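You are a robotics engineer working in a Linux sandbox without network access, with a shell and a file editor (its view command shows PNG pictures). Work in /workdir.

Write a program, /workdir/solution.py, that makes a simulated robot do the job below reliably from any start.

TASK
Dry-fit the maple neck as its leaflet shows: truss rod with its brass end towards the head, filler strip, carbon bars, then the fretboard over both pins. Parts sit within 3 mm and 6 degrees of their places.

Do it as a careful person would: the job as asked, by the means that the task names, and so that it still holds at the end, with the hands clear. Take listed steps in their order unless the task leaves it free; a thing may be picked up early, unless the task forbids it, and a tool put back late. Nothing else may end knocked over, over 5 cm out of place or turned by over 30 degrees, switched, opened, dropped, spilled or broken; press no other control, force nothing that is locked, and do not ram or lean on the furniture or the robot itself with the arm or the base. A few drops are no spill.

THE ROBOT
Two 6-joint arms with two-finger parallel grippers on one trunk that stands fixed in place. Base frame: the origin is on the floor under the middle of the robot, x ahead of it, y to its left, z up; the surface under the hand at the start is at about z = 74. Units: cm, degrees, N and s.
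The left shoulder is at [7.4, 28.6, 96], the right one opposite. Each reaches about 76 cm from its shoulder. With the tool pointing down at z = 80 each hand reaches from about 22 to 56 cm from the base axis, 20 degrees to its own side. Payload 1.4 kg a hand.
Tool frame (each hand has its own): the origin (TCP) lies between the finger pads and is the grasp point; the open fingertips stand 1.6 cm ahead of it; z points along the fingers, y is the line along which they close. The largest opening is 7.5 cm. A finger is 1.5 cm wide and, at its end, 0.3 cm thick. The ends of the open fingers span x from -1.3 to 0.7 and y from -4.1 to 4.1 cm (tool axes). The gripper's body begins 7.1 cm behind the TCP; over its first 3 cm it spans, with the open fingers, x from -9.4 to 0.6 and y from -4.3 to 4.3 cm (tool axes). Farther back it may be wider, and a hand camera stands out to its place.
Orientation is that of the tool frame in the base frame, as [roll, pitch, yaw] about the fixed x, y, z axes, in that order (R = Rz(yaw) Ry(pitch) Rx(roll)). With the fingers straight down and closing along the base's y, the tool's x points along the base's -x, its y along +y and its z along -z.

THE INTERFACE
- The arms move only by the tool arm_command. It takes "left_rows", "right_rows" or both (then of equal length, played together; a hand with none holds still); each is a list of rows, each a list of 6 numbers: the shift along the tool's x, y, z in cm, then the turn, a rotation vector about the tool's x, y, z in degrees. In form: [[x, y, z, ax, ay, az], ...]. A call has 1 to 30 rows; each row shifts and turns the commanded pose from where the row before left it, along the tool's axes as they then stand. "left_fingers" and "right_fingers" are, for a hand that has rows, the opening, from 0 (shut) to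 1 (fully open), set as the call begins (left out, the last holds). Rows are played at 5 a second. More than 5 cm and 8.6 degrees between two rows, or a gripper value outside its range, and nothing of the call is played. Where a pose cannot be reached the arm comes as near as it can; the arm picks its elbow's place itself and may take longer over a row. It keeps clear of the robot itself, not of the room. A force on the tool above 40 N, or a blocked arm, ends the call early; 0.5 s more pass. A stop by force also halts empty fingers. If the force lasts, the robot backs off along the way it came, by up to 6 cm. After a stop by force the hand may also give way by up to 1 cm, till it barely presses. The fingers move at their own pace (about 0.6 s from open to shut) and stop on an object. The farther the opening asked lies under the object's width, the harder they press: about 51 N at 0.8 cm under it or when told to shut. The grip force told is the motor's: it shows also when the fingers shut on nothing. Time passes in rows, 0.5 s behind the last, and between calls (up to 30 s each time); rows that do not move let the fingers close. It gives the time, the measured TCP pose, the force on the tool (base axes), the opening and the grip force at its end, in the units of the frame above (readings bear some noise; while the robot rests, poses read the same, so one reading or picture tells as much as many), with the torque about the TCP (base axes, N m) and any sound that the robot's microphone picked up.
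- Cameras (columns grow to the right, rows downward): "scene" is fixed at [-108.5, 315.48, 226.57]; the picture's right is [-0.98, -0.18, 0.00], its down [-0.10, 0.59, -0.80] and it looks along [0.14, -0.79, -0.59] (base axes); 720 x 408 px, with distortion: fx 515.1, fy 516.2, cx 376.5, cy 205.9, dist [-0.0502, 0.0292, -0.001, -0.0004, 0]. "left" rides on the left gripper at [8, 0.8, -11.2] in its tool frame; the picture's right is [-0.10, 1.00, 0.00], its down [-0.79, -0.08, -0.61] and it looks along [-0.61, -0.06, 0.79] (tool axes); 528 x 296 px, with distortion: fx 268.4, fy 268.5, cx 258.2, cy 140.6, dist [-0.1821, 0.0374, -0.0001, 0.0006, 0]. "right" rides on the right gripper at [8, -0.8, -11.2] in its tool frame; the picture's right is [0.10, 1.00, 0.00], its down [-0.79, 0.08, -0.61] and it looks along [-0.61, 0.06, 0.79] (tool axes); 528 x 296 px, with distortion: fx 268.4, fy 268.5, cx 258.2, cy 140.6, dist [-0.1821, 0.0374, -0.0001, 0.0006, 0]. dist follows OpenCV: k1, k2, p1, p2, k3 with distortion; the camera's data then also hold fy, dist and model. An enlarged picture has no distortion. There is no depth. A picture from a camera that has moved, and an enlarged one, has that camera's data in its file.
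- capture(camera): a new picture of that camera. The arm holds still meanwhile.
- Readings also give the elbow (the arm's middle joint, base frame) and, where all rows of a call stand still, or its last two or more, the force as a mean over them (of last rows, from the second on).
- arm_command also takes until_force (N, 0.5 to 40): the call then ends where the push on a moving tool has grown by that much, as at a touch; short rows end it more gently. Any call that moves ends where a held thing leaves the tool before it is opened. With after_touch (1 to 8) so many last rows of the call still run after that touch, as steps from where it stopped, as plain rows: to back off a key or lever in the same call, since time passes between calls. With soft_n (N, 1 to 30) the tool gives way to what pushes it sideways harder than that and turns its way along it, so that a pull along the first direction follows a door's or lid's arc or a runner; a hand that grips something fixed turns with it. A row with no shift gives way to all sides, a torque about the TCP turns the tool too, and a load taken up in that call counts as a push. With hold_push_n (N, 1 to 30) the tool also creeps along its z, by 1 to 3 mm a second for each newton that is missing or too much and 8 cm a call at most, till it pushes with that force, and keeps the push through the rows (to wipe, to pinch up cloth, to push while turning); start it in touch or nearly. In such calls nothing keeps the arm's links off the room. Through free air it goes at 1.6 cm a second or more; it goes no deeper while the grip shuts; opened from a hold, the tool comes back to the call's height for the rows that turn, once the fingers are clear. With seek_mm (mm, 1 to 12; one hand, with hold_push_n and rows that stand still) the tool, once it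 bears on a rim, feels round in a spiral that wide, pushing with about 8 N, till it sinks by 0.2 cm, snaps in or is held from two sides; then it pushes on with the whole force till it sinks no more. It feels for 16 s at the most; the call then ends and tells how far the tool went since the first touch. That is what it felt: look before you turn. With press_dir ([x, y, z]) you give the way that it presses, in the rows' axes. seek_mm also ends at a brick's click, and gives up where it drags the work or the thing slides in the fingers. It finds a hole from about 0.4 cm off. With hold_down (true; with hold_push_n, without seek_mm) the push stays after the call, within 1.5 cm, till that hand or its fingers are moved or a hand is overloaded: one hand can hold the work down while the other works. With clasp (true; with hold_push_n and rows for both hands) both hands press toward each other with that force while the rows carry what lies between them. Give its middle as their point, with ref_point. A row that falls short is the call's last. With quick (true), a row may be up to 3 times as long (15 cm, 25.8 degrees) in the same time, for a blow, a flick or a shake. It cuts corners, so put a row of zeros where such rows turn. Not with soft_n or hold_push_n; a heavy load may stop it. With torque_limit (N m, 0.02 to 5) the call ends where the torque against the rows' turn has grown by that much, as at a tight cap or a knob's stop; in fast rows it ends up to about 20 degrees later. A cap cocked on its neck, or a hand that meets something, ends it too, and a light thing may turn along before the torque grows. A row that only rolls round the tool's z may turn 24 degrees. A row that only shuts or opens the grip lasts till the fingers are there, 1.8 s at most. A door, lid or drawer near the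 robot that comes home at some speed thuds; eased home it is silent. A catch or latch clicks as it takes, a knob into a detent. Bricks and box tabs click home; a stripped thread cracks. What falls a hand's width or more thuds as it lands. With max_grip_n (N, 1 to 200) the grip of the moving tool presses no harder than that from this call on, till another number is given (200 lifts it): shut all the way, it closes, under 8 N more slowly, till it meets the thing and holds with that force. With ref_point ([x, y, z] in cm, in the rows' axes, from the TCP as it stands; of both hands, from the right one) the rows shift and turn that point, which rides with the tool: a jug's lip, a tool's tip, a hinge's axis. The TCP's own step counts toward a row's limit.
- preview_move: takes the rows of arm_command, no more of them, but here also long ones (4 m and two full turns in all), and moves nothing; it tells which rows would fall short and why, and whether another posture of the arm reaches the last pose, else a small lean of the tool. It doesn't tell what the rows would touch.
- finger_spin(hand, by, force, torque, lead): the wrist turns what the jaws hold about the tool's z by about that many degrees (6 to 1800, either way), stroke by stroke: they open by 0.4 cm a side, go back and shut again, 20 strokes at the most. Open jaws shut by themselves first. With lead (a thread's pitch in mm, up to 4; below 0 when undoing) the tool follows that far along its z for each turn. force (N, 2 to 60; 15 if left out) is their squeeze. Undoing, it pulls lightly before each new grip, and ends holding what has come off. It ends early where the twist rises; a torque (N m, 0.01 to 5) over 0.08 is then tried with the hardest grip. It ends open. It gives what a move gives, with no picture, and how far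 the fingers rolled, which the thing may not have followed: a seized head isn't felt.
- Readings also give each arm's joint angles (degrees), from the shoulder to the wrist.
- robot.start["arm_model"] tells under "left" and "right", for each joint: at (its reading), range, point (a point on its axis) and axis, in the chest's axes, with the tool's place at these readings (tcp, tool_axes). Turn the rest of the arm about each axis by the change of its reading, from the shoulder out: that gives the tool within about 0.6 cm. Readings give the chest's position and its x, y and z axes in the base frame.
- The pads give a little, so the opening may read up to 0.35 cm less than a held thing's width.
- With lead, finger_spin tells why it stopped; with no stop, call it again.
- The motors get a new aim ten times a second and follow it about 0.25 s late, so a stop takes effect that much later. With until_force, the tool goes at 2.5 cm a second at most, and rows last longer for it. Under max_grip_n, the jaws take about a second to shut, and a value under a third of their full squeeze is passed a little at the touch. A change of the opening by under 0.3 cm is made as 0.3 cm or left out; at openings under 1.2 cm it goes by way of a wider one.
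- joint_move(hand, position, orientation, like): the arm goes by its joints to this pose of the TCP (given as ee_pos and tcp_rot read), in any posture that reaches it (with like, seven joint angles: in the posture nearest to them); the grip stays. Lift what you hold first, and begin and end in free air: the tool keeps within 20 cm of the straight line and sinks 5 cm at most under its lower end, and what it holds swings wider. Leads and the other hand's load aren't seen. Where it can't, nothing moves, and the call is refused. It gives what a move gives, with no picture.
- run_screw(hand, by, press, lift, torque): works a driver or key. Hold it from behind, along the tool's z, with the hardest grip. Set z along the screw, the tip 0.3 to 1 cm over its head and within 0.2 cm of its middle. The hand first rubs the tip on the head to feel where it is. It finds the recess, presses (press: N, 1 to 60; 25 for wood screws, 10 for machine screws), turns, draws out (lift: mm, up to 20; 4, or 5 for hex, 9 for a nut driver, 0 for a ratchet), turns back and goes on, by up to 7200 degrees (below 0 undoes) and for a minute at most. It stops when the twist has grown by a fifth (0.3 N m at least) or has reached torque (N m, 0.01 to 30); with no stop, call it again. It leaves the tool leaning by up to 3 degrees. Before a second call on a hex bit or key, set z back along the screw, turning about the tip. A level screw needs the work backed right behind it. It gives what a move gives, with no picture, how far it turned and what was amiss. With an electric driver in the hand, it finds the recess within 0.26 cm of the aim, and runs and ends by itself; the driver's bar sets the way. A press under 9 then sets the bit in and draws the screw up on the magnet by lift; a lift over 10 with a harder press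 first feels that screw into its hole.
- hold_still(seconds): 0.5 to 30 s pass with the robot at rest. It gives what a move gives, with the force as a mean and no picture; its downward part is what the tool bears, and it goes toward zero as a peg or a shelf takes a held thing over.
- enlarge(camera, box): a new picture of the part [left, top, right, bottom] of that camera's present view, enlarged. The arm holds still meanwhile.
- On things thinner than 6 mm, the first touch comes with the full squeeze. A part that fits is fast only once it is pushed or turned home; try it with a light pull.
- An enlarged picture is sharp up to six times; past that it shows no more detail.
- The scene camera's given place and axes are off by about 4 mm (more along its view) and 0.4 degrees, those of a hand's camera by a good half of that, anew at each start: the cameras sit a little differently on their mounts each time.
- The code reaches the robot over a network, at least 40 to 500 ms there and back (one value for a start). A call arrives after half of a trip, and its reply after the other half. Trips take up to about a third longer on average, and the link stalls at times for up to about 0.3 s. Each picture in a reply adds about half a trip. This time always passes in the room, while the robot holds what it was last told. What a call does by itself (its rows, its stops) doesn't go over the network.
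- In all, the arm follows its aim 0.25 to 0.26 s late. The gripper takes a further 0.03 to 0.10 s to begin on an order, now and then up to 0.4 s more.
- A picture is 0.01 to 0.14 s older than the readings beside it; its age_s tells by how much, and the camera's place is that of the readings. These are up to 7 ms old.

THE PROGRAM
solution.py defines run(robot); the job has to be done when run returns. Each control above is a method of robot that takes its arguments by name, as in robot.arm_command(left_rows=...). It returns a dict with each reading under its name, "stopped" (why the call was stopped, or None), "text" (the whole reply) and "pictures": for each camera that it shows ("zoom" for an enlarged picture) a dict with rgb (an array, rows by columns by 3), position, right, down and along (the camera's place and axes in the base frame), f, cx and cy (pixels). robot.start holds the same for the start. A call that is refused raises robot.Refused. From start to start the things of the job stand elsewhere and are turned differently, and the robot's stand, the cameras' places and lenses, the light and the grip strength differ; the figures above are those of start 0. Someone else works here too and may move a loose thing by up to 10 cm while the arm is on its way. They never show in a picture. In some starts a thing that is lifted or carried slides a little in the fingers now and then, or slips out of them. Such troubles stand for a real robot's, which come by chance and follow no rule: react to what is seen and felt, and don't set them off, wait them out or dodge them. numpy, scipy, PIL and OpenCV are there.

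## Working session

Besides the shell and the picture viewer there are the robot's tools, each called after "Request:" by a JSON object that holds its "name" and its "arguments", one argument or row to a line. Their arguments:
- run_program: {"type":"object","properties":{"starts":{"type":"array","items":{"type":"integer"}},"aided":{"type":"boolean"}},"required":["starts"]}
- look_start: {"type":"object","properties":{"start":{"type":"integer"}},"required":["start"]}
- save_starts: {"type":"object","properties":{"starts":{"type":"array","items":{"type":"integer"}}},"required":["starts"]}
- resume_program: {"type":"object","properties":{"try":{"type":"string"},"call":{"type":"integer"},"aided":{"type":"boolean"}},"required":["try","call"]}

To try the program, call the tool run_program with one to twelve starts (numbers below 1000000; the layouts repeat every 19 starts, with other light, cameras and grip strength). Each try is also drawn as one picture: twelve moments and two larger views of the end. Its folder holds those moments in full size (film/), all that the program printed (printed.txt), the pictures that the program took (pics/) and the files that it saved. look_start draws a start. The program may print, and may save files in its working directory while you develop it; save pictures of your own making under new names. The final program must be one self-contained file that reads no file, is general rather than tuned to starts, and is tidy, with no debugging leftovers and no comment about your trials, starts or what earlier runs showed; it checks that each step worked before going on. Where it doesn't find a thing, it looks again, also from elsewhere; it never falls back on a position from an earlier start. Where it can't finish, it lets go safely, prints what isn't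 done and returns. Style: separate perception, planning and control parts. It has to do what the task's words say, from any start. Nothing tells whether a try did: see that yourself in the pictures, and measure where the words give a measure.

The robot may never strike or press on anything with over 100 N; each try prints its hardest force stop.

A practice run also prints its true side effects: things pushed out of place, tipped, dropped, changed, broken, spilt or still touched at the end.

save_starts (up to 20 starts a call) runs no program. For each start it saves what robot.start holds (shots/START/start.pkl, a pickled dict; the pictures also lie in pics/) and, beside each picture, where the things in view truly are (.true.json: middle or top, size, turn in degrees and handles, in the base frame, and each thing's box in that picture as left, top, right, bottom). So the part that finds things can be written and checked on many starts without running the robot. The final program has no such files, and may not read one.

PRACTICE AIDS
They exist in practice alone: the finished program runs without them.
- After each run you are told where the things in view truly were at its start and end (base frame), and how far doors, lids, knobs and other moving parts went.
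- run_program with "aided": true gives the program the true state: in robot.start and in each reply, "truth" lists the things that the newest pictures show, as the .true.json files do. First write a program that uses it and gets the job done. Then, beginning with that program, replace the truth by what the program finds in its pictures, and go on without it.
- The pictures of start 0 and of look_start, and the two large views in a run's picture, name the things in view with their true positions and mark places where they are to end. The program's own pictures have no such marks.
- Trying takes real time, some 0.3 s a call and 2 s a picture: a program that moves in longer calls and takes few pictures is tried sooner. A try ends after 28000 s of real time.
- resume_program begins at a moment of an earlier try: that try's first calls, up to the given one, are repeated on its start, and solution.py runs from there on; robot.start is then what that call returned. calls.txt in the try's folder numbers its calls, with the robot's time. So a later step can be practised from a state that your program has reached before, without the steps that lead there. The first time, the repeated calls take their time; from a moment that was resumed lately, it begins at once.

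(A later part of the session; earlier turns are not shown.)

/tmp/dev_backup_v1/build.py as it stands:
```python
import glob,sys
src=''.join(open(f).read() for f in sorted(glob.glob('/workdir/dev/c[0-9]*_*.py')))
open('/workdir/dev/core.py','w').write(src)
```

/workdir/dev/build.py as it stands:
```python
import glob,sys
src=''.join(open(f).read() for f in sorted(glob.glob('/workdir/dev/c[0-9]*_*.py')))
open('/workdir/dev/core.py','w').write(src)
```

```bash
cd /workdir; sed -n 1,300p dev/c9*.py
```

```text
# ======================================================================================
# The job: one hand works on a part while the other hand's camera watches one of its ends
# ======================================================================================

class Handling:
    def __init__(self, scout, part, hand):
        self.scout, self.belief, self.planner, self.driver = scout, scout.belief, scout.planner, scout.driver
        self.neck, self.part, self.hand, self.watcher = scout.neck, part, hand, other(hand)
        self.end = 1  # the sign of the part's x at the watched end

    def face(self, pose):
        """Chooses the end that the watcher can reach best when the part has this pose."""
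        shoulder = self.belief.arms[self.watcher].chain.points[0]
        self.end = int(np.sign(apply(inverse(pose), shoulder + 20 * X_AXIS)[0]))

    def post(self, hand, pose, end, others):
        """Brings this hand's camera to where it sees one end of the part aslant."""
        targets = apply(pose, end * (self.part.length / 2 - np.array([[1], [-2], [-5], [6], [11]])) * X_AXIS)
        bearings = heading(pose) + (end < 0) * np.pi + rad([70, -70])
        elevation = 50 if self.part.kind == "board" else 40
        return self.driver.travel_to_any(hand, self.planner.viewpoints(hand, targets, bearings, others, 23, elevation))

    def watch(self, hand, end, span):
        """An enlarged picture of one end of the part."""
        return self.scout.look(hand, [self.part], apply(self.belief.pose(self.part), self.part.end_patch(end, span)))[0]

    def peek(self):
        """An enlarged picture of the part at the fingers, from the working hand."""
        tool = inverse(self.belief.pose(self.part)) @ self.belief.tool(self.hand)
        points = [(tool[0, 3] + np.sign(tool[0, 0]) * x, y, 0) for x in (0, 2, 4, 5.5) for y in (-3.6, 3.6)]
        return self.scout.look(self.hand, [self.part], apply(self.belief.pose(self.part), points))[0]

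    def look_closely(self):
        """Measures the part with both cameras, first widely, then closely; tells whether it was there."""
        verdicts = [self.scout.look(hand, [self.part])[0] for hand in (self.watcher, self.hand)]
        verdicts.append(self.watch(self.watcher, self.end, 8))
        say('see', verdicts)
        return any(verdicts) and verdicts[-1] not in (ABSENT, ENDLESS)

    def check_hold(self):
        if not self.belief.in_fingers(self.hand, self.part):
            raise Trouble(f"the {self.part.name} is not in the fingers")

    def lose(self):
        self.belief.forget(self.part)
        raise Trouble(f"the {self.part.name} is no longer where it was")


class Reaching(Handling):
    """Brings the fingers to a pose in the frame of a part that lies at rest."""

    def arrive(self, goal, opening):
        belief, planner, part, hand = self.belief, self.planner, self.part, self.hand
        over = planner.over(hand, belief.pose(part) @ goal, 6)
        self.driver.travel(hand, over, opening)
        self.face(belief.pose(part))
        self.post(self.watcher, belief.pose(part), self.end, np.array([over, planner.over(hand, belief.pose(part) @ goal, 0)]))
        belief.loosen(part, (0.3, 0.1, 0.02, 0.3, 0.03, 0.3))
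        roll = roll_of(belief.pose(part))
        if part.disturbed:
            self.scout.look(self.watcher)
            self.scout.look(hand)
            self.scout.find_roll(part)
        if not self.look_closely():
            self.lose()
        if abs(roll_of(belief.pose(part)) - roll) > rad(12):
            raise Trouble(f"the {part.name} lies otherwise than it seemed")

    def miss(self, goal):
        """How far the fingertips are from their goal, in the part's axes."""
        tool = inverse(self.belief.pose(self.part)) @ self.belief.tool(self.hand)
        return apply(tool, TIP_Z * Z_AXIS) - apply(goal, TIP_Z * Z_AXIS)

    def reach_down(self, goal, opening, within):
        """Stops short till the fingers are sure to pass the part.

        The joints stick, so each try ends a little elsewhere; the later ones are judged more mildly.
        """
        belief, part, hand, height = self.belief, self.part, self.hand, 1.5
        for mildness in np.linspace(0.85, 2.1, 9):
            self.driver.approach(hand, self.planner.over(hand, belief.pose(part) @ goal, height), opening)
            if not self.peek():
                self.lose()
            miss = rotation(roll_of(belief.pose(part)) * X_AXIS) @ self.miss(goal)
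            say('grasp miss', miss)
            if (np.abs(miss) < mildness * np.array(within)).all():
                return
            height = 0 if abs(miss[1]) < 2 * mildness * within[1] else 1.5
        raise Trouble(f"the fingers did not get to the {part.name}")

    def push(self, shift):
        """Moves the fingers straight on by so much in the part's axes."""
        shifts = np.outer([0.5, 1], self.belief.pose(self.part)[:3, :3] @ shift)
        path = self.planner.posture(self.hand, pose_of(np.eye(3), shifts) @ self.belief.tool(self.hand))
        self.driver.step_by(self.hand, path - self.belief.joints(self.hand))


class Swing(Reaching):
    """Pulls one side of the board nearer with the shut fingers."""

    def run(self, point, hook, swung):
        belief, part, hand, far = self.belief, self.part, self.hand, np.sign(point[1])
        self.arrive(hook, 0)
        self.reach_down(hook, 0, (0.8, 0.3, 0.25))
        for gap in (HOOK_GAP + far * self.miss(hook)[1], 0.1, 0.1):
            pull = far * (point[1] - apply(inverse(belief.pose(part)) @ swung, (*point, 0))[1])
            if pull < 0.3:
                break
            self.push(-far * (pull + gap) * Y_AXIS)
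            belief.put(part, swung, (0.5, 0.5, 0.03, 0.5, 0.05, 2))
            if not self.look_closely():
                self.lose()
            say('swung', pull, (inverse(swung) @ belief.pose(part))[:3, 3], np.degrees(turn_of(inverse(swung) @ belief.pose(part))))
        self.driver.lift(hand, 5)


class Nudge(Reaching):
    """Shifts a strip that lies too far along its channel. The fingers go by the neck, as the strip hardly shows."""

    def __init__(self, scout, strip):
        super().__init__(scout, scout.neck, HANDS[0])
        self.strip = strip

    def lose(self):
        raise Trouble("the neck does not show")

    def come_down(self, place, asides, opening, within):
        self.hand, goal = self.planner.choose_touch(self.strip.seat * (1, 1, 0) + place, asides)
        if self.hand is None:
            raise Trouble(f"the {self.strip.name} is out of reach")
        self.watcher = other(self.hand)
        self.arrive(goal, FULL_GAP)
        self.reach_down(goal, opening, within)
        return goal

    def draw(self, end):
        """Pinches an end that rests on the wood beyond the channel, and draws it back till it can drop in."""
        opening = self.strip.width + SPARES[0]
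        goal = self.come_down((end * (self.strip.length / 2 - 4.5), 0, 0), [0], opening, (0.5, 0.25, 0.1))
        self.driver.fingers(self.hand, 0)
        say('pinched', self.belief.arms[self.hand].gap, self.miss(goal))
        self.push(-1.5 * end * X_AXIS)
        say('drawn', self.belief.arms[self.hand].gap, self.miss(goal))
        self.driver.relax(self.hand)
        self.driver.fingers(self.hand, opening)
        self.driver.lift(self.hand, 6)

    def poke(self, slide):
        """One open finger dips into the pocket at the head, and pushes the filler toward the heel."""
        aside = FULL_GAP / 2 + 0.17
        goal = self.come_down((self.strip.length / 2 + slide + 1.3, 0, -0.36), (-aside, aside), FULL_GAP, (0.3, 0.14, 0.1))
        for gap in (0.4 + self.miss(goal)[0], *[0] * 6):
            say('poke %.2f' % slide, self.miss(goal))
            self.push(-self.miss(goal) * (0, 1, 1) - (gap + 0.8 * slide) * X_AXIS)
            self.peek()
            self.watch(self.watcher, self.end, 8)
            slide = self.scout.slide_in_channel(self.watcher, self.strip, self.end)
            if not slide > 0.12:
                break
        say('poke %.2f' % slide, self.miss(goal))
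        self.push(0.5 * X_AXIS + 0.2 * Z_AXIS)
        self.driver.lift(self.hand, 6)


class Pick(Reaching):
    def run(self, grip, righting):
        belief, driver, part, hand = self.belief, self.driver, self.part, self.hand
        self.arrive(righting @ grip, FULL_GAP)
        if part.kind == "rod" and self.scout.shows_brass(self.watcher, part, self.end) == (self.end < 0):
            turned = belief.pose(part) @ turned_about(SLEEVE_X * X_AXIS, rotation(np.pi * Z_AXIS))
            belief.put(part, turned, (0.3, 0.2, 0.03, 0.5, 0.05, 0.5))
            raise Trouble("the truss rod lies the other way round")
        if abs(roll_of(belief.pose(part))) > rad(78):
            raise Trouble(f"the {part.name} lies on its side")
        leaning = abs(roll_of(righting))
        goal = righting @ raised(grip, -min(0.5 * leaning, 0.2))  # the pads have to get under a leaning strip's corner
        spare = self.planner.tightness(part, belief.pose(part) @ goal[None])[1][0]
        self.reach_down(goal, part.width + spare + leaning, (0.5, min(0.2 - 0.1 * leaning, spare / 7), 0.15 * part.height))
        driver.fingers(hand, 0)
        say('gap', belief.arms[hand].gap)
        self.check_hold()
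        if belief.arms[hand].gap > 1.14 * part.width:
            raise Trouble(f"the {part.name} is caught by its corners")
        part.anchor = part.anchor @ righting
        belief.loosen(part, (0, 0, 0.3 * leaning, 0, 0, 0))
        self.take_hold()
        self.peek()
        driver.lift_part(part, 6)
        self.check_hold()
        belief.loosen(part, (0.1, 0.02, 0.05, 0.5, 1.0, 0.3))
        self.peek()
        self.look_closely()
        say(part.name, 'in hand', belief.arms[hand].gap, (inverse(belief.local(part)) @ inverse(grip))[:3, 3], np.degrees(turn_of(belief.local(part) @ grip)))

    def take_hold(self):
        """The part now rides with the hand; a strip is squared up between the pads."""
        belief, part = self.belief, self.part
        belief.loosen(part, (0.08, 0.3, 0.06, 4, 0.3, 2))
        belief.hand_over(part, self.hand)
        if part.kind != "board":
            closing = belief.local(part)[1]  # the tool's y in the part's axes, and the part's offset along it
            rates = np.zeros((3, len(belief.state)))
            rates[:, part.slot] = np.eye(6)[[1, 3, 5]]
            surprise = np.sign(closing[1]) * np.array([-closing[3], closing[2], -closing[0]])
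            belief.learn(rates, surprise, (0.03, rad(0.4), rad(0.3)))


class Placing(Handling):
    """Sets a held part down on the neck aslant, one end first. It is steered by that end and by its middle.

    A strip's middle is where the fingers hold it.
    """

    # How closely the leading end (x, y, z) and the middle (y, z) have to follow a step.
    ENTERING = (0.3, 0.06, 0.2, 0.1, 0.8)
    POISED = (0.06, 0.08, 0.2, 0.08, 0.3)
    SINKING = (0.1, 0.1, 0.15, 0.1, 0.1)
    ZIGZAG = np.array([1, -1, 1, -1, 1, -1, 0.5, 0])

    def __init__(self, scout, part):
        super().__init__(scout, part, part.holder)
        self.face(self.belief.pose(self.neck))
        self.lead = self.end if part.kind in ("bar", "board") else -1  # the middle channel has a wall at the heel only
        ends = (PINS if part.kind == "board" else part.axis(2))[::-self.lead]
        middle = ends.mean(axis=0) if part.kind == "board" else apply(inverse(self.belief.local(part)), TIP_Z * Z_AXIS) * X_AXIS
        self.marks = np.array([ends[0], middle, ends[1]]) - part.height * Z_AXIS

    def standing(self):
        """For the underside's leading end, middle and other end: the offset from its place, and the height over the neck."""
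        pose = inverse(self.belief.pose(self.neck)) @ self.belief.pose(self.part)
        return apply(pose, self.marks) - (self.marks + self.part.seat) * (1, 1, 0)

    def off(self, where):
        """The shift that is still needed to get to where: the leading end's x, y, z and the middle's y, z."""
        return where - self.standing().ravel()[[0, 1, 2, 4, 5]]

    def slanted(self, where):
        """The part's pose when it has got to where."""
        x, _, end, y, middle = where
        pitch = (middle - end) / (self.marks[0, 0] - self.marks[1, 0])
        shift = (*self.part.seat[:2] + (x, y), middle + pitch * self.marks[1, 0])
        return self.belief.pose(self.neck) @ frame(shift, pitch * Y_AXIS) @ frame(self.part.height * Z_AXIS)

    def posture_for(self, where, height=0):
        return self.planner.over(self.hand, self.slanted(where) @ inverse(self.belief.local(self.part)), height)

    def tips_below(self):
        """How far the lowest fingertip reaches below the part's underside."""
        half = self.belief.arms[self.hand].gap / 2
        tips = apply(inverse(self.belief.local(self.part)), [(x, y, TIP_Z) for x in TIP_X for y in (-half, half)])
        return -tips[:, 2].min() - self.part.height

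    def measure(self):
        self.check_hold()
        verdicts = [self.peek(), self.watch(self.watcher, self.end, 14)]
        if ABSENT in verdicts:
            self.belief.loosen(self.part, (0.8, 0.05, 0.2, 1, 3, 0.5))
            self.look_closely()
            verdicts = [self.peek(), self.watch(self.watcher, self.end, 14)]
        say(caller(), ''.join('-' if v is None else 'nesW'[v] for v in verdicts), self.standing().ravel())
        if not any(verdicts):
            raise Trouble(f"the {self.part.name} does not show in the fingers")

    def carry(self, where):
        """Brings the part over its place, and the watcher beside it."""
        dipped = np.subtract(where, (0, 0, 1.5, 0, 0))
        postures = np.array([self.posture_for(where, 3.5), self.posture_for(where), self.posture_for(dipped)])
        self.driver.travel(self.hand, postures[0])
        self.check_hold()
        self.post(self.watcher, self.slanted(where), self.end, postures)
        self.belief.loosen(self.part, (0.3, 0.02, 0.05, 0.5, 1.0, 0.2))
        self.look_closely()

    def hover(self, where):
        for _ in range(4):
            self.driver.approach(self.hand, self.posture_for(where))
            self.measure()
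            if (np.abs(self.off(where)) < (0.35, 0.35, 0.45, 0.25, 0.35)).all():
                break

    def steer(self, shift, tolerance, sways=np.zeros((1, 5))):
        """Shifts the leading end and the middle by so much, with these sways on the way."""
        points = apply(self.belief.pose(self.part), self.marks[:2])
        onward = self.planner.small_step(self.hand, points, shift, tolerance)
        aside = [self.planner.small_step(self.hand, points, sway, tolerance, True) for sway in sways]
        self.driver.step_by(self.hand, np.outer(np.linspace(0, 1, len(sways) + 1)[1:], onward) + aside)
        self.belief.loosen(self.part, (0.08, 0.01, 0.04, 0.3, 0.4, 0.1))
        self.measure()

    def settle(self, where, tolerance, within):
        """Steers toward where till the part is within so much of it, and tells whether it got there."""
        for _ in range(4):
            if (np.abs(self.off(where)) < within).all():
                break
            self.steer(self.off(where), tolerance)
        return (np.abs(self.off(where)) < within).all()

    def withdraw(self):
```

```bash
cd /workdir; sed -n 301,600p dev/c9*.py
```

```text
        self.driver.lift(self.hand, 2.5)
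        self.belief.loosen(self.part, (0.1, 0.01, 0.05, 0.3, 1.0, 0.1))
        self.measure()

    def let_go(self):
        self.driver.relax(self.hand)
        self.belief.hand_over(self.part, None)
        self.driver.fingers(self.hand, min(self.belief.arms[self.hand].gap + 0.9 + 0.2 * self.part.width, FULL_GAP))
        self.driver.lift(self.hand, 6)
        self.driver.fingers(self.hand, FULL_GAP)

    def give_up(self):
        """Lays the part on the neck as well as it can."""
        where = (0, 0.7, 0.3, 0.7, 0.3)
        with contextlib.suppress(Trouble):
            self.driver.travel(self.hand, self.posture_for(where, 3.5))
            self.driver.approach(self.hand, self.posture_for(where))
        self.let_go()


class StripPlacing(Placing):
    def run(self):
        where = np.array([-0.45 * self.lead, 0, 0.65, 0, 1.0])
        self.carry(where)
        for width in (0.2, 0.3, 0.4):
            self.hover(where)
            if self.enter(where, width) and self.butt() and self.sink():
                return self.let_go()
            tell('retry', self.part.kind)
            self.withdraw()
        raise Trouble(f"the {self.part.name} did not go into its channel")

    def enter(self, where, width):
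        """Dips the leading end into the channel, short of the channel's end. Swaying, it finds the gap."""
        self.settle(where - (0, 0, 0.3, 0, 0), self.ENTERING, (0.45, 0.12, 0.4, 0.15, 1))
        self.steer(self.off(where - (0, 0, 1.15, 0, 0.3)), self.ENTERING, np.outer(self.ZIGZAG, (0, width, 0, 0, 0)))
        return self.standing()[0, 2] < -0.25

    def butt(self):
        """The rod and the bars fill their channels, so they are pushed against the wall at their leading end."""
        if self.part.kind == "filler":
            return True
        where = (0.35 * self.lead, 0, -0.65, 0, self.tips_below() + 0.8)
        for _ in range(4):
            self.steer(self.off(where) * (1, 0, 1, 1, 1), self.POISED)
            along, _, end = self.standing()[0]
            if end > -0.1 or self.lead * along > 0:
                break
        return end < -0.1

    def sink(self):
        """Lowers the strip till the fingertips stand on the neck. Its leading end stays down and guides the rest in.

        The wrist levels the strip even if the shoulder sticks, so no step is longer than that end is deep.
        """
        filler = self.part.kind == "filler"
        for leeway in np.linspace(0.11, 0.19, 9):
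            deepest = self.tips_below()
            (along, _, end), (_, _, middle), (_, _, far) = self.standing()
            if end > -0.03:
                break
            down, astray = middle < min(deepest + 0.2, -0.04), filler and abs(along) > leeway
            if down and not astray and far < (0.15 if filler else -0.1):
                return True
            end_goal = np.clip(1.5 * deepest, -0.6, -0.22) if down and not astray else -0.6
            # Friction holds a strip back while the fingertips stand on the neck, so they come up to shift it.
            shift = self.off((0, 0, end_goal, 0, deepest + (0.4 if astray else -0.15)))
            shift[:2] = shift[0] if filler else 0.12 * self.lead, 0
            shift[4] = max(shift[4], min(end + 0.15, -0.15))
            self.steer(shift, self.SINKING)
        return False

    def inspect(self):
        """Whether the strip lies in its channel, which of its ends stand out, and how far it has slid toward the head."""
        scout, part, pose = self.scout, self.part, self.belief.pose(self.neck) @ frame(self.part.seat)
        self.belief.put(part, pose, (0.1, 0.03, 0.03, 1, 0.1, 0.1))
        scout.look(self.hand)
        there, proud, slides = scout.shows_in_channel(self.hand, part), [], []
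        for hand, end in ((self.watcher, self.end), (self.hand, -self.end)):
            self.post(hand, pose, end, self.belief.joints(other(hand)))
            scout.look(hand)
            self.watch(hand, end, 6)
            there |= scout.shows_in_channel(hand, part)
            proud += [] if scout.lies_flush(hand, part) else [end]
            slides += [scout.slide_in_channel(hand, part, end)] if part.kind == "filler" else []
        tell(part.kind, self.hand[0], 'there', there, 'proud', proud, np.array(slides))
        return there, proud, 0 if np.isnan(slides).all() else np.nanmean(slides)

    def check(self):
        """Whether the strip that has left the fingers lies in its place, or can be nudged there."""
        self.part.fitted = True
        there, proud, slide = self.inspect()
        for leeway in (0.18, 0.18, 0.22):
            if there and len(proud) == 1:
                Nudge(self.scout, self.part).draw(proud[0])
            elif there and not proud and slide > leeway:
                Nudge(self.scout, self.part).poke(slide)
            else:
                break
            there, proud, slide = self.inspect()
        if not there or proud or slide > 0.3:
            self.belief.forget(self.part)
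        return self.part.fitted


class BoardPlacing(Placing):
    ON_PIN = PIN_HEIGHT - 0.25   # an end that has got lower than this has its pin in its hole
    OFF_PIN = PIN_HEIGHT - 0.16  # and has it there till it is higher than this

    def run(self):
        if self.tips_below() > 0.15:
            return self.set_down()
        above = np.array([0, 0, PIN_HEIGHT + 0.55, 0, PIN_HEIGHT + 0.8])
        self.carry(above)
        self.driver.approach(self.hand, self.posture_for(above, 1.2))  # the arm learns how far the load draws it down
        for short, width in ((0.25, 0.15), (0.12, 0.25), (0.35, 0.25), (0.18, 0.35)):
            where = above - (short * self.lead, 0, 0, 0, 0)
            self.hover(where)
            if self.first_pin(where, width) and self.second_pin():
                return self.let_go()
            tell('retry board')
            self.withdraw()
        raise Trouble("the fretboard did not go over its pins")

    def first_pin(self, where, width):
        """Lowers the leading end on its pin, short of the hole. Pressed down it slides on, and swaying it finds the hole."""
        self.settle(where - (0, 0, 0.3, 0, 0), (0.07, 0.05, 0.2, 0.1, 0.6), (0.12, 0.1, 0.25, 0.2, 1))
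        sways = np.outer(np.r_[self.ZIGZAG[:4], self.ZIGZAG], (0, width, 0, 0, 0))
        shift = self.off(where - (0, 0, where[2] + 0.1, 0, 0.3))
        for _ in range(3):
            self.steer(shift, (0.08, 0.06, 0.15, 0.15, 0.6), sways)
            if self.standing()[0, 2] < self.ON_PIN:
                return True
            shift = self.off(where * (0, 0, 0, 0, 0.8)) * (1, 1, 0, 1, 1) - (0, 0, 0.15, 0, 0)
        return False

    def second_pin(self):
        """Swings the board about the first pin while its other end comes down."""
        for width in (0.12, 0.2, 0.25):
            self.settle((0, 0, 0.1, 0, 0.7), self.POISED, (1, 1, 1, 0.06, 0.5))
            if self.standing()[0, 2] > self.OFF_PIN:
                break
            self.steer(self.off((0, 0, -0.1, 0, -0.15)) * (0, 0, 1, 1, 1), self.SINKING, np.outer(self.ZIGZAG, (0, 0, 0, width, 0)))
            if (self.standing()[::2, 2] < (self.OFF_PIN, self.ON_PIN)).all():
                return True
        return False

    def set_down(self):
        """Lays the board on the neck beside its place, on one pin and overhanging, to be gripped anew."""
        y = -0.5 * self.planner.outward()
        x = 2.2 * np.sign(PINS[np.argmax(y * PINS[:, 1]), 0])
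        self.carry((x, y, 1.6, y, 1.6))
        self.hover((x, y, 1.6, y, 1.6))
        for _ in range(3):
            self.steer(self.off((x, y, 0.1, y, 0.1)), self.SINKING)
            if self.standing()[1, 2] < PIN_HEIGHT:
                break
        self.let_go()

    def check(self):
        """Whether the board that has left the fingers lies on the neck with both pins in its holes."""
        if self.part.anchor is None:
            return False
        self.belief.loosen(self.part, (0.1, 0.1, 0.2, 2, 0.5, 0.3))
        seen = self.look_closely()
        if self.post(self.hand, self.belief.pose(self.part), -self.end, self.belief.joints(self.watcher)):
            self.scout.look(self.hand, [self.part])
            self.watch(self.hand, -self.end, 8)
        tell('left', seen, self.standing().ravel())
        return seen and np.abs(self.standing()).max() < 0.25


class Fitter:
    ATTEMPTS = 10

    def __init__(self, robot):
        self.neck = Body("neck", "neck", neck_shape(), (NECK_LENGTH, 5.35, NECK_HEIGHT))
        filler, bar = (40.6, 0.6, 0.6), (37.0, 0.5, 0.95)
        self.parts = [
            Body("truss rod", "rod", rod_shape(), (43.3, 0.62, 0.95), (1.2, 0, -0.65), 0.4),
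            Body("filler strip", "filler", strip_shape(*filler), filler, (-0.08, 0, -0.05), 0.23),
            Body("first carbon bar", "bar", strip_shape(*bar), bar, (0, SIDE_CHANNEL_Y, -0.05), 0.38),
            Body("second carbon bar", "bar", strip_shape(*bar), bar, (0, -SIDE_CHANNEL_Y, -0.05), 0.38),
            Body("fretboard", "board", board_shape(), (NECK_LENGTH, 5.25, 0.6), (0, 0, 0.6), 0.52, -0.95)]
        self.belief = Belief(robot.start, [self.neck, *self.parts])
        self.planner = Planner(self.belief, self.neck)
        self.driver = Driver(robot, self.belief, self.planner)
        self.scout = Scout(self.belief, self.planner, self.driver, self.neck)
        self.swung = False

    def fetch(self, part):
        if part.anchor is None:
            self.scout.find(part)
        if part.kind == "board":
            self.swing(part)
        pose = self.belief.pose(part)
        righting = self.planner.righting(part, pose)
        _, hand, grip = self.planner.choose_grip(part, pose @ righting)
        if hand is None:
            self.belief.forget(part)
            raise Trouble(f"the {part.name} is out of reach")
        say(part.name, hand, self.belief.pose(part)[:3, 3], 'grip', grip[:3, 3], np.degrees(turn_of(grip @ inverse(frame(turn=pointing_down(np.pi * (grip[0, 0] > 0)))))))
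        self.planner.failed[hand].append(self.planner.posture(hand, pose @ righting @ grip))
        Pick(self.scout, part, hand).run(grip, righting)
        self.planner.failed = {hand: [] for hand in HANDS}

    def swing(self, board):
        """Draws the board nearer, once, if it lies far away."""
        point, swung = (None, None) if self.swung else self.planner.choose_swing(board)
        hand, hook = self.planner.choose_hook(board, point) if point else (None, None)
        if hand:
            say('swing', hand, self.belief.pose(board)[:3, 3], (inverse(self.belief.pose(self.neck)) @ self.belief.pose(board))[:3, 3], swung[:3, 3])
            Swing(self.scout, board, hand).run(point, hook, swung)
            self.swung = True

    def recover(self, part):
        """After a trouble the hands get clear of the things. A part that has left the fingers has to be found anew."""
        part.disturbed = True
        if part.holder and not self.belief.in_fingers(part.holder, part):
            self.belief.forget(part)
        for hand in HANDS:
            if self.belief.tool(hand)[2, 3] < TABLE_Z + NECK_HEIGHT + 5:
                with contextlib.suppress(Trouble):
                    if part.holder == hand:
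                        self.driver.lift_part(part, 4)
                    else:
                        self.driver.fingers(hand, min(self.belief.arms[hand].gap + 1.2, FULL_GAP))
                        self.driver.lift(hand, 6)
        if part.anchor is None:
            self.stand_back()

    def stand_back(self):
        for hand in sorted(HANDS, key=lambda hand: -self.belief.tool(hand)[2, 3]):
            with contextlib.suppress(Trouble):
                self.driver.make_way(hand, self.belief.joints(other(hand)))

    def fit(self, part):
        placing, reason = None, "it did not stay in its place"
        for _ in range(self.ATTEMPTS):
            try:
                if placing is None:
                    if part.holder is None:
                        self.fetch(part)
                    placing = (BoardPlacing if part.kind == "board" else StripPlacing)(self.scout, part)
                if part.holder:
                    placing.run()
                if placing.check():
                    return
                placing = None
            except Trouble as trouble:
                tell('TROUBLE', trouble)
                reason = trouble
                self.recover(part)
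        if part.holder:
            Placing(self.scout, part).give_up()
        raise Trouble(reason)

    def run(self):
        remaining = list(self.parts)
        try:
            self.scout.find_neck()
            while remaining:
                self.fit(remaining[0])
                remaining.pop(0)
        except Trouble as trouble:
            print(f"Not fitted: {', '.join(part.name for part in remaining)} ({trouble}).")
        self.stand_back()


def run(robot):
    Fitter(robot).run()
```

```bash
cd /workdir; cat dev/sol_stub.py; echo ------; cat dev/harness.py 2>/dev/null | head -120; echo -----; cat dev/sol_data.py; ls dev
```

```text
import sys; sys.path.insert(0,'/workdir/dev')
from harness import *
def job(robot):
    Fitter(robot).run()
def run(robot): main(robot,job)
if __name__=='__main__': main(Replay(sys.argv[1]+'/rec.pkl'),job,'/workdir/v/dbg')
------
import pickle,time,os,sys,traceback
import numpy as np, cv2
import core
from core import *
from dbg import *
np.set_printoptions(suppress=True,linewidth=170,precision=2)
class Rec:
    def __init__(s,robot): s.r=robot; s.start=robot.start; s.Refused=robot.Refused; s.log=[]; s.clock=0
    def __getattr__(s,n):
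        def f(**k):
            r=getattr(s.r,n)(**k); s.clock=r.get('clock',s.clock); e=dict(r)
            if 'pictures' in e: e['pictures']={c:{**p,'rgb':cv2.imencode('.png',np.asarray(p['rgb']))[1]} for c,p in e['pictures'].items()}
            s.log.append((n,k,e)); s.last=r
            if r.get('sound') or (n=='arm_command' and any(w in r['text'] for w in('sound','short','thud'))): print('   TEXT',[l for l in r['text'].split('\n') if any(w in l for w in('sound','short','thud'))])
            return r
        return f
    def save(s): pickle.dump((dict(s.start),s.log),open('rec.pkl','wb'))
def load(path):
    st,log=pickle.load(open(path,'rb'))
    for n,k,e in log:
        for p in e.get('pictures',{}).values(): p['rgb']=cv2.imdecode(p['rgb'],1)
    return st,log
class Replay:
    def __init__(s,path): s.start,s.log=load(path); s.i=0; s.Refused=ValueError; s.clock=0
    def __getattr__(s,n):
        def f(**k):
            if s.i>=len(s.log): raise SystemExit('replay over')
            m,kk,e=s.log[s.i]; s.i+=1
            if m!=n: raise SystemExit(f'replay diverged at {s.i}: {m} vs {n}')
            s.clock=e.get('clock',s.clock); s.last=e; return e
        return f
    def save(s): pass
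class Dbg: n=0; cur=None; robot=None; dir='dbg'
def flush():
    c=Dbg.cur
    if c: cv2.imwrite(f'{Dbg.dir}/{c["n"]:03d}.jpg',overlay(c['p'],c['S'],1,c['t'])); print('   pic',c['t']+c['x'])
    Dbg.cur=None
def say(*a): flush(); print('[%5.1f]'%Dbg.robot.clock,*a,flush=True)
def tell(*a): say(*a); print('[%5.1f]'%Dbg.robot.clock,*a,file=Dbg.out)
def caller():
    f=sys._getframe(2); n=[]
    while f and f.f_code.co_name not in('run','fit'): n.append(f.f_code.co_name); f=f.f_back
    return '/'.join(x for x in n[::-1] if x!='steer')
def install(robot,d='dbg'):
    Dbg.robot=robot; Dbg.dir=d; os.makedirs(d,exist_ok=True); core.say=say; core.tell=tell; core.caller=caller
    take,match,absorb,follow=Belief.take,Belief.match,Belief.absorb,Driver.follow
    def t(s,h,data):
        flush(); p=take(s,h,data); Dbg.n+=1; Dbg.cur=dict(n=Dbg.n,p=p,S=[],t=f'{Dbg.n} {h[0]} z{p.focal[0]/268:.1f}',x=''); return p
    def m(s,h,b,*a,**k):
        r=match(s,h,b,*a,**k); c=Dbg.cur
        if c and r is not None and r.picture is c['p'] and len(c['S'])<8: c['S'].append(r); c['t']+=f' {b.kind[:4]} {r.count}/{r.quality:.2f}'+(f'/{r.end_quality:.2f}' if r.end_quality>=0 and b.kind!='neck' else '')
        return r
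    def ab(s,h,b,sm):
        T0=s.relative(h,b)[0]; tool=inverse(T0)@inverse(s.mount(h)); absorb(s,h,b,sm); d=inverse(T0)@s.relative(h,b)[0]
        q=np.zeros(3) if b.holder else tool[:3,3]; e=apply(d,q)-q; w=np.degrees(turn_of(d))
        if Dbg.cur and (abs(e).max()>.12 or abs(w).max()>.35): Dbg.cur['x']+=f' |{b.name.split()[-1][:4]} {e} {w}'
    def fo(s,h,P,speed,*a,**k):
        flush(); q0=s.belief.joints(h)
        try: return follow(s,h,P,speed,*a,**k)
        finally:
            A=s.belief.arms[h]; q=s.belief.joints(h); e=A.chain.forward(q)[:3,3]-A.chain.forward(np.array(P[-1]))[:3,3]
            if hasattr(robot,'last'): print(f'   go {h[0]} {robot.clock:.0f}s #{len(robot.log)}',A.told[:3,3].round(1),'dq',np.degrees(P[-1]-q0).round(1),'eq',np.degrees(q-P[-1]).round(1),'e',e,'F',robot.last.get(h+'_ft_force'),'gap',A.gap)
    Belief.take,Belief.match,Belief.absorb,Driver.follow=t,m,ab,fo
def main(robot,fn,d='dbg'):
    r=robot if isinstance(robot,Replay) else Rec(robot); install(r,d); t=time.time(); Dbg.out=sys.stdout
    if not isinstance(robot,Replay): sys.stdout=open('log.txt','w')
    try: fn(r)
    except BaseException as e: say(traceback.format_exc()); tb=traceback.extract_tb(e.__traceback__); tell('EXC',repr(e),[(f.name,f.lineno) for f in tb[-6:]])
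    flush(); r.save(); sys.stdout.flush(); sys.stdout=Dbg.out; print('real',round(time.time()-t),'sim',r.clock,'at',time.strftime('%H:%M:%S'))
-----
import sys; sys.path.insert(0,'/workdir/dev')
from harness import *
import json,os,copy
names={'rod':'truss rod','filler':'mahogany filler strip','bar':'carbon bar','board':'slotted fretboard'}
CFG=json.load(open('/workdir/dev/drop.json'))
def snap(B,h):
    P={k:B.arms[k].picture for k in HANDS}; L={k:B.arms[k].lens for k in HANDS}; S=[b.shape for b in B.bodies]
    for k in HANDS: B.arms[k].picture=B.arms[k].lens=None
    for b in B.bodies: b.shape=None
    b2=copy.deepcopy(B)
    for k in HANDS: B.arms[k].picture,B.arms[k].lens=P[k],L[k]
    for b,s in zip(B.bodies,S): b.shape=s
    p=copy.copy(P[h]); p.rgb=p.rgb.astype(np.float16); return (h,p,b2)
def job(robot):
    F=Fitter(robot); B=F.belief; D=F.driver; S=F.scout; tag=int(abs(robot.start['left_ee_pos'][0])*1000)+CFG['seed']; rng=np.random.default_rng(tag)
    F.scout.find_neck()
    for k in (0,1,2,3,4):
        part=F.parts[k]
        try:
            F.fetch(part); h=part.holder; pl=Placing(S,part); goal=pl.posture_for((0,0,1,0,1),3)
            f=rng.uniform(.15,1.0) if k<4 else rng.uniform(.2,.8); D.follow(h,[B.joints(h)+f*(goal-B.joints(h))],14)
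            if rng.random()<.5:
                a=rad(rng.uniform(-35,35)); q=F.planner.posture(h,B.pose(part)@frame(turn=a*X_AXIS)@inverse(B.local(part)))
                if not np.isnan(q).any(): D.follow(h,[q],10)
            D.fingers(h,min(part.width+.8,7.5)); D.fingers(h,0)
        except Trouble as e: tell('T',e)
        F.recover(part); B.forget(part); F.stand_back()
        if part.last_place is None: continue
        first=np.clip(F.planner.outward()*apply(inverse(B.pose(F.neck)),part.last_place)[1],-18,11)
        S.survey(first,0); d=dict(kind=part.kind,k=k,last=part.last_place,survey=[snap(B,h) for h in HANDS],shots=[])
        T=[t for h in HANDS for t in robot.r.capture(camera=h).get('truth',[]) if t['name']==names[part.kind]]
        if not T: continue
        t=min(T,key=lambda t:np.hypot(*(np.array(t['centre'][:2])-part.last_place[:2]))); d['truth']=t
        N=B.pose(F.neck); c=apply(inverse(N),np.array(t['centre'],float)); d['neck']=N
        tell(part.kind,f"x {c[0]:.1f} out {c[1]*F.planner.outward():.1f} yaw {(t['yaw']-np.degrees(heading(N))+90)%180-90:.0f} tilt {t['tilt']} z {np.subtract(t['foot_top_z'],74).round(1)}")
        pose=frame(np.add(t['centre'],rng.normal(0,(.4,.4,0))),rad(t['yaw']+rng.normal(0,.5))*Z_AXIS); d['pose']=pose
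        hands=sorted(HANDS,key=lambda h:np.linalg.norm(B.arms[h].chain.points[0]-pose[:3,3]))
        F.stand_back()
        for bearings,elevation in (((90,-90),35),((90,-90),70),((0,180),55)):
            try: h=S.view(hands,apply(pose,[(x,0,.3) for x in (0,9,-9,14,-14)]),heading(pose)+rad(bearings),27,elevation)
            except Trouble as e: tell('T',e); continue
            if h is None: continue
            row=[snap(B,h)]
            for x in (-9,9):
                w=2.5+part.width/2
                if D.enlarge(h,apply(pose,[(x+dx,y,0) for dx in (-4,0,4) for y in (-w,w)])) is not None: row.append(snap(B,h))
                else: row.append(None)
            d['shots'].append(row)
        pickle.dump(d,open(f'/tmp/ds/{tag}_{k}.pkl','wb')); F.stand_back()
def run(robot): main(robot,job)
__pycache__
ba0.pkl
ba0.py
ba1.pkl
ba1.py
board0.pkl
build.py
c1_geom.py
c2_models.py
c3_vision.py
c4_belief.py
c5_find.py
c6_plan.py
c7_control.py
c8_survey.py
c9_job.py
cc.py
collect.py
core.py
core_old.py
dbg.py
drop.json
ed.py
ends.py
err0.py
ev.py
fin.py
final.py
final_v1.txt
fit0.py
gp.py
harness.py
init.pkl
jc.py
kin.py
lay.py
lib.py
ml.py
neckpics.pkl
o1.py
o2.py
o3.py
o4.py
o5.py
o6.py
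o7.py
o8.py
old_job.txt
pc.py
raw.py
rp.py
seq.py
sh.py
sol_board.py
sol_data.py
sol_drop.py
sol_drop2.py
sol_giveup.py
sol_nudge.py
sol_probe.py
sol_stub.py
t1.py
t2.py
t3.py
t4.py
t5.py
t6.py
t7.py
tr.py
tx.py
vis.py
```

```bash
cd /workdir; python3 dev/build.py; cp dev/sol_stub.py solution.py; cat dev/dbg.py | head -60
```

```text
import cv2,numpy as np
def overlay(pic,samples_list,sc=1.5,text='',mask=None):
    im=cv2.resize(pic.rgb.clip(0,255).astype(np.uint8)[...,::-1],None,fx=sc,fy=sc,interpolation=cv2.INTER_CUBIC)
    if mask is not None:
        m=cv2.resize(mask.astype(np.uint8),im.shape[1::-1],interpolation=0); cs,_=cv2.findContours(m,cv2.RETR_LIST,cv2.CHAIN_APPROX_NONE); cv2.drawContours(im,cs,-1,(255,0,255),1)
    for s in samples_list:
        if s is None: continue
        for u,w in zip(s.pixels,s.weights):
            cv2.circle(im,tuple(np.int32(((u+.5)*sc-.5)*16)),14,(255,255,0) if w>.25 else (0,0,255),-1,cv2.LINE_AA,4)
    im=im[::-1,::-1].copy(); cv2.putText(im,text,(4,14),0,.45,(0,255,255),1); return im
def sheet(ims,cols,out):
    H=max(i.shape[0] for i in ims);W=max(i.shape[1] for i in ims)
    M=np.zeros((H*((len(ims)+cols-1)//cols),W*cols,3),np.uint8)
    for k,i in enumerate(ims): M[k//cols*H:k//cols*H+i.shape[0],k%cols*W:k%cols*W+i.shape[1]]=i
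    cv2.imwrite(out,M)
def hidmask(b,hand):
    p=b.arms[hand].picture; u,v=np.meshgrid(np.arange(0,528,2)+.5,np.arange(0,296,2)+.5)
    K=np.array([[p.focal[0],0,p.centre[0]],[0,p.focal[1],p.centre[1]],[0,0,1]])
    xy=cv2.undistortPointsIter(np.stack([u,v],-1).reshape(-1,1,2),K,np.array(p.dist if p.dist is not None else np.zeros(5),float),None,None,(3,30,1e-9)).reshape(-1,2)
    m=b.hider(hand)(np.c_[xy,np.ones(len(xy))]*60).reshape(u.shape); return m
```

Request:
{"name": "run_program", "arguments": {
  "starts": [212,214,218]
}}

```text
start 212: the program ran to its end; ended at 441 s after 396 calls; force stops 0; side effects: none; picture: runs/050_start212/film.png
truly, at the start (base frame, cm): truss rod middle [34.9, -8.9, 75.7], turned -95.0 degrees; mahogany filler strip middle [29.0, -8.3, 75.5], turned -95.0 degrees; carbon bar middle [32.0, -8.7, 75.7], turned -95.0 degrees; carbon bar middle [37.8, -10.1, 75.7], turned -95.0 degrees; slotted fretboard middle [59.4, -8.1, 75.5], turned -90.0 degrees; strip rest middle [33.5, -8.4, 74.7], turned -95.0 degrees; tuner bushing middle [31.5, 30.5, 75.6], turned -5.0 degrees; tuner bushing middle [31.5, 33.7, 75.6], turned -22.0 degrees; fretboard rest middle [59.4, -8.1, 74.6], turned -90.0 degrees; tuner bushing middle [31.5, 36.9, 75.6], turned -39.0 degrees; bushing block middle [31.5, 38.5, 74.8], turned -90.0 degrees; tuner bushing middle [31.5, 40.1, 75.6], turned -56.0 degrees; slotted bone nut middle [36.8, 38.5, 74.5], turned -86.0 degrees
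truly, at the end (base frame, cm): truss rod middle [49.0, -6.2, 76.3], turned -90.0 degrees; slotted fretboard middle [49.0, -5.0, 77.7], turned -90.0 degrees; bushing block middle [31.5, 38.5, 74.8], turned -90.0 degrees; strip rest middle [33.0, -8.4, 74.7], turned -95.0 degrees; gold tuner middle [33.6, 53.5, 76.0], turned -90.0 degrees; gold tuner middle [33.6, 59.4, 76.0], turned -95.0 degrees; gold tuner middle [33.7, 64.8, 76.0], turned -78.0 degrees; fretboard rest middle [59.3, -8.1, 74.6], turned -90.0 degrees
[ 48.4] retry rod
[ 58.3] retry rod
[ 90.6] rod r there True proud [] []
[135.4] retry filler
[145.9] retry filler
[148.9] TROUBLE the right arm did not finish a move: stopped in row 5 (right hand): the held thing left the tool; the commanded pose is now the measured one
[166.6] filler r there True proud [1] [0.68 0.68]
[196.5] filler r there True proud [] [0.68 0.68]
[228.3] filler r there True proud [] [-0.12 -0.14]
[286.4] bar r there True proud [] []
[342.2] bar r there True proud [] []
[435.4] left True [-0.02 -0.04  0.09 -0.01  0.01  0.07 -0.01  0.06  0.06]
real 611 sim 440.8 at 10:13:13

start 214: the program ran to its end; ended at 508 s after 424 calls; force stops 0; side effects: none; picture: runs/050_start214/film.png
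truly, at the start (base frame, cm): truss rod middle [40.7, -17.2, 75.7], turned -83.0 degrees; mahogany filler strip middle [34.7, -17.9, 75.5], turned -83.0 degrees; carbon bar middle [37.7, -17.6, 75.7], turned -83.0 degrees; carbon bar middle [43.8, -17.6, 75.7], turned -83.0 degrees; slotted fretboard middle [65.0, -15.0, 75.5], turned -91.0 degrees; strip rest middle [39.2, -17.0, 74.7], turned -83.0 degrees; tuner bushing middle [36.5, 25.5, 75.6], turned -5.0 degrees; tuner bushing middle [36.5, 28.7, 75.6], turned -22.0 degrees; tuner bushing middle [36.5, 31.9, 75.6], turned -39.0 degrees; bushing block middle [36.5, 33.5, 74.8], turned -90.0 degrees; tuner bushing middle [36.5, 35.1, 75.6], turned -56.0 degrees; fretboard rest middle [65.0, -15.0, 74.6], turned -91.0 degrees; slotted bone nut middle [41.8, 33.5, 74.5], turned -86.0 degrees; tuner bushing middle [36.5, 38.3, 75.6], turned -73.0 degrees; tuner bushing middle [36.5, 41.5, 75.6], turned -90.0 degrees
truly, at the end (base frame, cm): slotted fretboard middle [54.0, -10.1, 77.7], turned -90.0 degrees; tuner bushing middle [36.5, 28.7, 75.6], turned -22.0 degrees; tuner bushing middle [36.5, 25.5, 75.6], turned -5.0 degrees; bushing block middle [36.5, 33.5, 74.8], turned -90.0 degrees; slotted bone nut middle [41.8, 33.5, 74.5], turned -86.0 degrees; strip rest middle [39.0, -17.0, 74.7], turned -83.0 degrees
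[ 85.2] rod r there True proud [] []
[136.2] retry filler
[176.2] filler r there True proud [] [0.02 0.02]
[244.1] bar r there True proud [] []
[327.6] bar r there True proud [] []
[417.7] left True [ 2.3  -0.86  0.06  2.3  -0.81  0.38  2.3  -0.76  0.69]
[500.9] left True [ 0.06 -0.01  0.09  0.06  0.01  0.07  0.06  0.02  0.05]
real 699 sim 507.6 at 10:14:44

start 218: the program ran to its end; ended at 456 s after 451 calls; force stops 0; side effects: none; picture: runs/050_start218/film.png
truly, at the start (base frame, cm): truss rod middle [40.9, 3.7, 75.7], turned -87.0 degrees; mahogany filler strip middle [34.9, 3.4, 75.5], turned -87.0 degrees; carbon bar middle [37.9, 3.5, 75.7], turned -87.0 degrees; carbon bar middle [44.0, 3.0, 75.7], turned -87.0 degrees; slotted fretboard middle [64.7, 0.7, 75.5], turned -91.0 degrees; strip rest middle [39.4, 3.9, 74.7], turned -87.0 degrees; tuner bushing middle [36.5, 35.5, 75.6], turned -5.0 degrees; tuner bushing middle [36.5, 38.7, 75.6], turned -22.0 degrees; tuner bushing middle [36.5, 41.9, 75.6], turned -39.0 degrees; bushing block middle [36.5, 43.5, 74.8], turned -90.0 degrees; tuner bushing middle [36.5, 45.1, 75.6], turned -56.0 degrees; slotted bone nut middle [41.8, 43.5, 74.5], turned -86.0 degrees; fretboard rest middle [64.7, 0.7, 74.6], turned -91.0 degrees; tuner bushing middle [36.5, 48.3, 75.6], turned -73.0 degrees; tuner bushing middle [36.5, 51.5, 75.6], turned -90.0 degrees
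truly, at the end (base frame, cm): slotted fretboard middle [54.0, 0.0, 77.7], turned -90.0 degrees; bushing block middle [36.5, 43.5, 74.8], turned -90.0 degrees; strip rest middle [39.1, 3.9, 74.7], turned -88.0 degrees
[ 81.6] rod l there True proud [] []
[106.0] TROUBLE the filler strip was not found
[180.6] filler l there True proud [] [-0.06 -0.06]
[242.1] bar l there True proud [] []
[303.5] bar l there True proud [] []
[388.0] left True [ 2.34 -0.5   0.68  2.35 -0.5   0.37  2.35 -0.49  0.06]
[450.8] left True [0.01 0.07 0.05 0.   0.04 0.06 0.   0.   0.07]
real 661 sim 456.4 at 10:14:06
```

```bash
cd /workdir; awk '/\[ 81.6\] rod/,/\[1[2-3][0-9]\./' runs/050_start218/log.txt | cut -c1-200 | head -70; cat dev/sh.py
```

```text
[ 81.6] rod l there True proud [] []
   go l 85s #91 [33.4  6.8 97.8] dq [ 26.3 -10.6 -11.4  40.5   8.9  40.2] eq [-0.2 -0.5 -0.2 -0.7 -0.6 -0. ] e [ 0.24 -0.27  0.37] F [0.6, -0.1, -1.7] gap 7.49
   pic 59 l z1.0 neck 297/0.94
   go r 88s #93 [ 33.5 -15.5  96.8] dq [ 16.6 -14.4 -15.1  52.7   8.9  42.5] eq [-0.1  0.1 -0.  -0.   0.1 -0.1] e [ 0.06 -0.07 -0.06] F [0.2, -1.5, -2.6] gap 7.5
   pic 60 r z1.0 neck 342/0.96
[ 87.8] candidates []
   go l 90s #95 [39.9  5.8 98.1] dq [ -4.4  14.6 -20.1   8.2   1.9  10.5] eq [-0.1 -0.4 -0.8 -0.3 -0.6  0.1] e [ 0.28 -0.31  0.63] F [-5.1, 3.6, -3.3] gap 7.49
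   pic 61 l z1.0 neck 425/0.94
   go r 92s #97 [ 39.9 -16.5  96.7] dq [ -5.3  12.2 -15.7   1.7  -3.5 -20.2] eq [ 0.  -0.1  0.5 -0.3  0.   0.1] e [-0.1  -0.02 -0.2 ] F [-4.0, -0.8, -1.6] gap 7.5
   pic 62 r z1.0 neck 388/0.94 |neck [ 0.04 -0.    0.14] [0.13 0.14 0.1 ]
[ 92.5] candidates []
   go l 96s #99 [25.5  8.5 96.4] dq [  9.2 -20.5  33.8  -5.3  -7.3 -20.5] eq [-0.3  0.  -1.4  0.7 -0.7 -0.1] e [ 0.23 -0.27  0.58] F [2.8, -2.6, 1.6] gap 7.49
   pic 63 l z1.0 neck 147/0.99
   go r 99s #101 [ 26.5 -13.8  96.2] dq [ 11.7 -20.9  26.6   1.5   1.5  41.7] eq [-0.1 -0.3  0.2 -0.4  0.1 -0.1] e [ 0.08 -0.01  0.01] F [3.5, 1.4, 1.0] gap 7.5
   pic 64 r z1.0 neck 264/0.96 fill 84/0.91 fill 41/0.82
[ 98.7] candidates [(22.6, array([34.5,  3.7, 75.8])), (15.1, array([28.9,  1.3, 75.8]))]
   pic 65 l z2.8 fill 116/1.00
   pic 66 r z3.2 fill 145/1.00
   pic 67 l z4.2 fill 56/1.00
   pic 68 r z3.4 fill 124/1.00
[ 98.7] ends [set(), set()]
   pic 69 l z3.6 fill 130/0.57
   pic 70 l z3.4 fill 111/0.43
   pic 71 r z3.2 fill 121/0.57
[ 98.7] ends [{0}, {0}]
   go l 103s #110 [45.8  7.  97. ] dq [-12.1  22.3 -30.5  -8.9  10.6   1.1] eq [ 0.2 -0.4 -0.8  0.4 -0.2  0.2] e [-0.   -0.25  0.65] F [-4.9, 2.3, -1.8] gap 7.49
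   pic 72 l z1.0 neck 418/0.93
   go r 106s #112 [ 45.8 -15.8  95.6] dq [-11.6  26.6 -32.   -9.1   6.3 -28.1] eq [0.2 0.  0.2 0.3 0.2 0.1] e [-0.21 -0.02 -0.15] F [-6.0, -1.2, -1.0] gap 7.5
   pic 73 r z1.0 neck 373/0.93
[106.0] candidates []
[106.0] TROUBLE the filler strip was not found
   go l 110s #114 [28.5 27.5 97.4] dq [-26.2 -33.7  42.8  10.5 -10.2 -24.5] eq [-0.1 -0.6 -0.4 -0.3 -0.6 -0.1] e [ 0.28 -0.14  0.39] F [1.1, -1.6, 0.3] gap 7.49
   go r 113s #115 [ 27.8 -28.2  97.2] dq [-17.5 -28.6  32.7  12.9 -11.2 -27.9] eq [ 0.1 -0.2 -0.2 -0.3 -0.1  0.1] e [0.22 0.08 0.12] F [2.6, 1.6, 1.2] gap 7.5
   go l 116s #116 [33.3  6.8 97.9] dq [ 34.1  19.2 -22.6  -4.2   7.3  33.6] eq [-0.  -0.2 -0.6 -0.1 -0.5  0. ] e [ 0.15 -0.27  0.41] F [-2.9, 3.0, -1.1] gap 7.49
   pic 74 l z1.0 neck 290/0.95
   go r 118s #118 [ 33.3 -15.4  96.8] dq [ 22.6  11.  -12.3  -6.3   6.6  34.2] eq [ 0.1  0.4 -0.1  0.3 -0.  -0. ] e [-0.1   0.01 -0.16] F [-2.9, -2.7, -0.4] gap 7.5
   pic 75 r z1.0 neck 343/0.97 fill 36/0.97
[118.2] candidates [(18.7, array([34.9,  3.6, 75.8]))]
   pic 76 l z1.0
   pic 77 r z1.0
   pic 78 l z3.8
   pic 79 r z3.2
   pic 80 l z3.0
   pic 81 r z4.5 fill 79/1.00/1.00 fill 79/1.00/1.00 |stri [-0.15 -0.27 -0.  ] [0.01 0.   0.54]
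[118.2]   roll 0 -> 0 [34.72  3.78 75.8 ] 58.7
[118.2]   roll 0 -> 2 [34.75  3.78 75.72] 47.8
[118.2]   roll 30 -> 42 [34.7   3.76 75.8 ] 3.0
[118.2]   roll -30 -> -6 [34.62  3.78 76.04] 32.5
[118.2]   roll 0 -> 2 [35.22  3.7  74.54] 27.3
[118.2]   roll 30 -> 23 [34.55  3.71 74.52] -19.6
[118.2]   roll -30 -> -2 [35.32  3.68 74.2 ] 25.3
   pic 82 l z3.8
   pic 83 r z3.2 fill 105/1.00
   pic 84 l z3.1 fill 109/0.99/1.00
   pic 85 r z4.5 fill 88/1.00/1.00
[118.2] ends [set(), {3}]
[118.2] filler strip left [34.72  3.78 75.79] grip [-1.19 -0.    1.38] [  0. -40.   0.]
   go l 127s #130 [34.8  4.1 83.9] dq [ -5.8   1.2  39.3 -57.4 -37.8 -84.6] eq [-0.  -0.2 -0.4 -0.  -0.5  0.1] e [ 0.2  -0.28  0.4 ] F [-0.3, -0.3, 1.5] gap 7.49
   go r 130s #131 [ 31.  -16.1  84.4] dq [  3.   -6.6  38.7 -45.1  -1.2 -24.4] eq [ 0.1 -0.3 -0.1  0.1 -0.2  0.2] e [0.01 0.13 0.16] F [2.9, 1.4, -0.4] gap 7.5
   pic 86 r z1.0 neck 104/1.00
   pic 87 l z1.0 neck 127/0.99
   pic 88 l z1.0
   pic 89 r z1.0
   pic 90 r z3.4
   pic 91 l z4.9
   pic 92 r z3.0 fill 142/0.97/1.00 fill 142/0.97/1.00
[129.5]   roll 0 -> 0 [34.73  3.75 75.8 ] 70.7
import sys,cv2; sys.path.insert(0,'/workdir/dev')
from dbg import sheet
d=sys.argv[1]; d=d if d.startswith('v/') else f'runs/{d}/dbg'
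ns=[]
for a in sys.argv[2:]:
    if '-' in a: x,y=a.split('-'); ns+=list(range(int(x),int(y)+1))
    else: ns.append(int(a))
ims=[cv2.imread(f'/workdir/{d}/{n:03d}.jpg') for n in ns]
sheet([i for i in ims if i is not None],2 if len(ns)<=4 else 3,'/workdir/v/s.png')
```

```bash
cd /workdir; python3 dev/sh.py 050_start218 59 60 63 64 65 66
```

```text
(no output)
```

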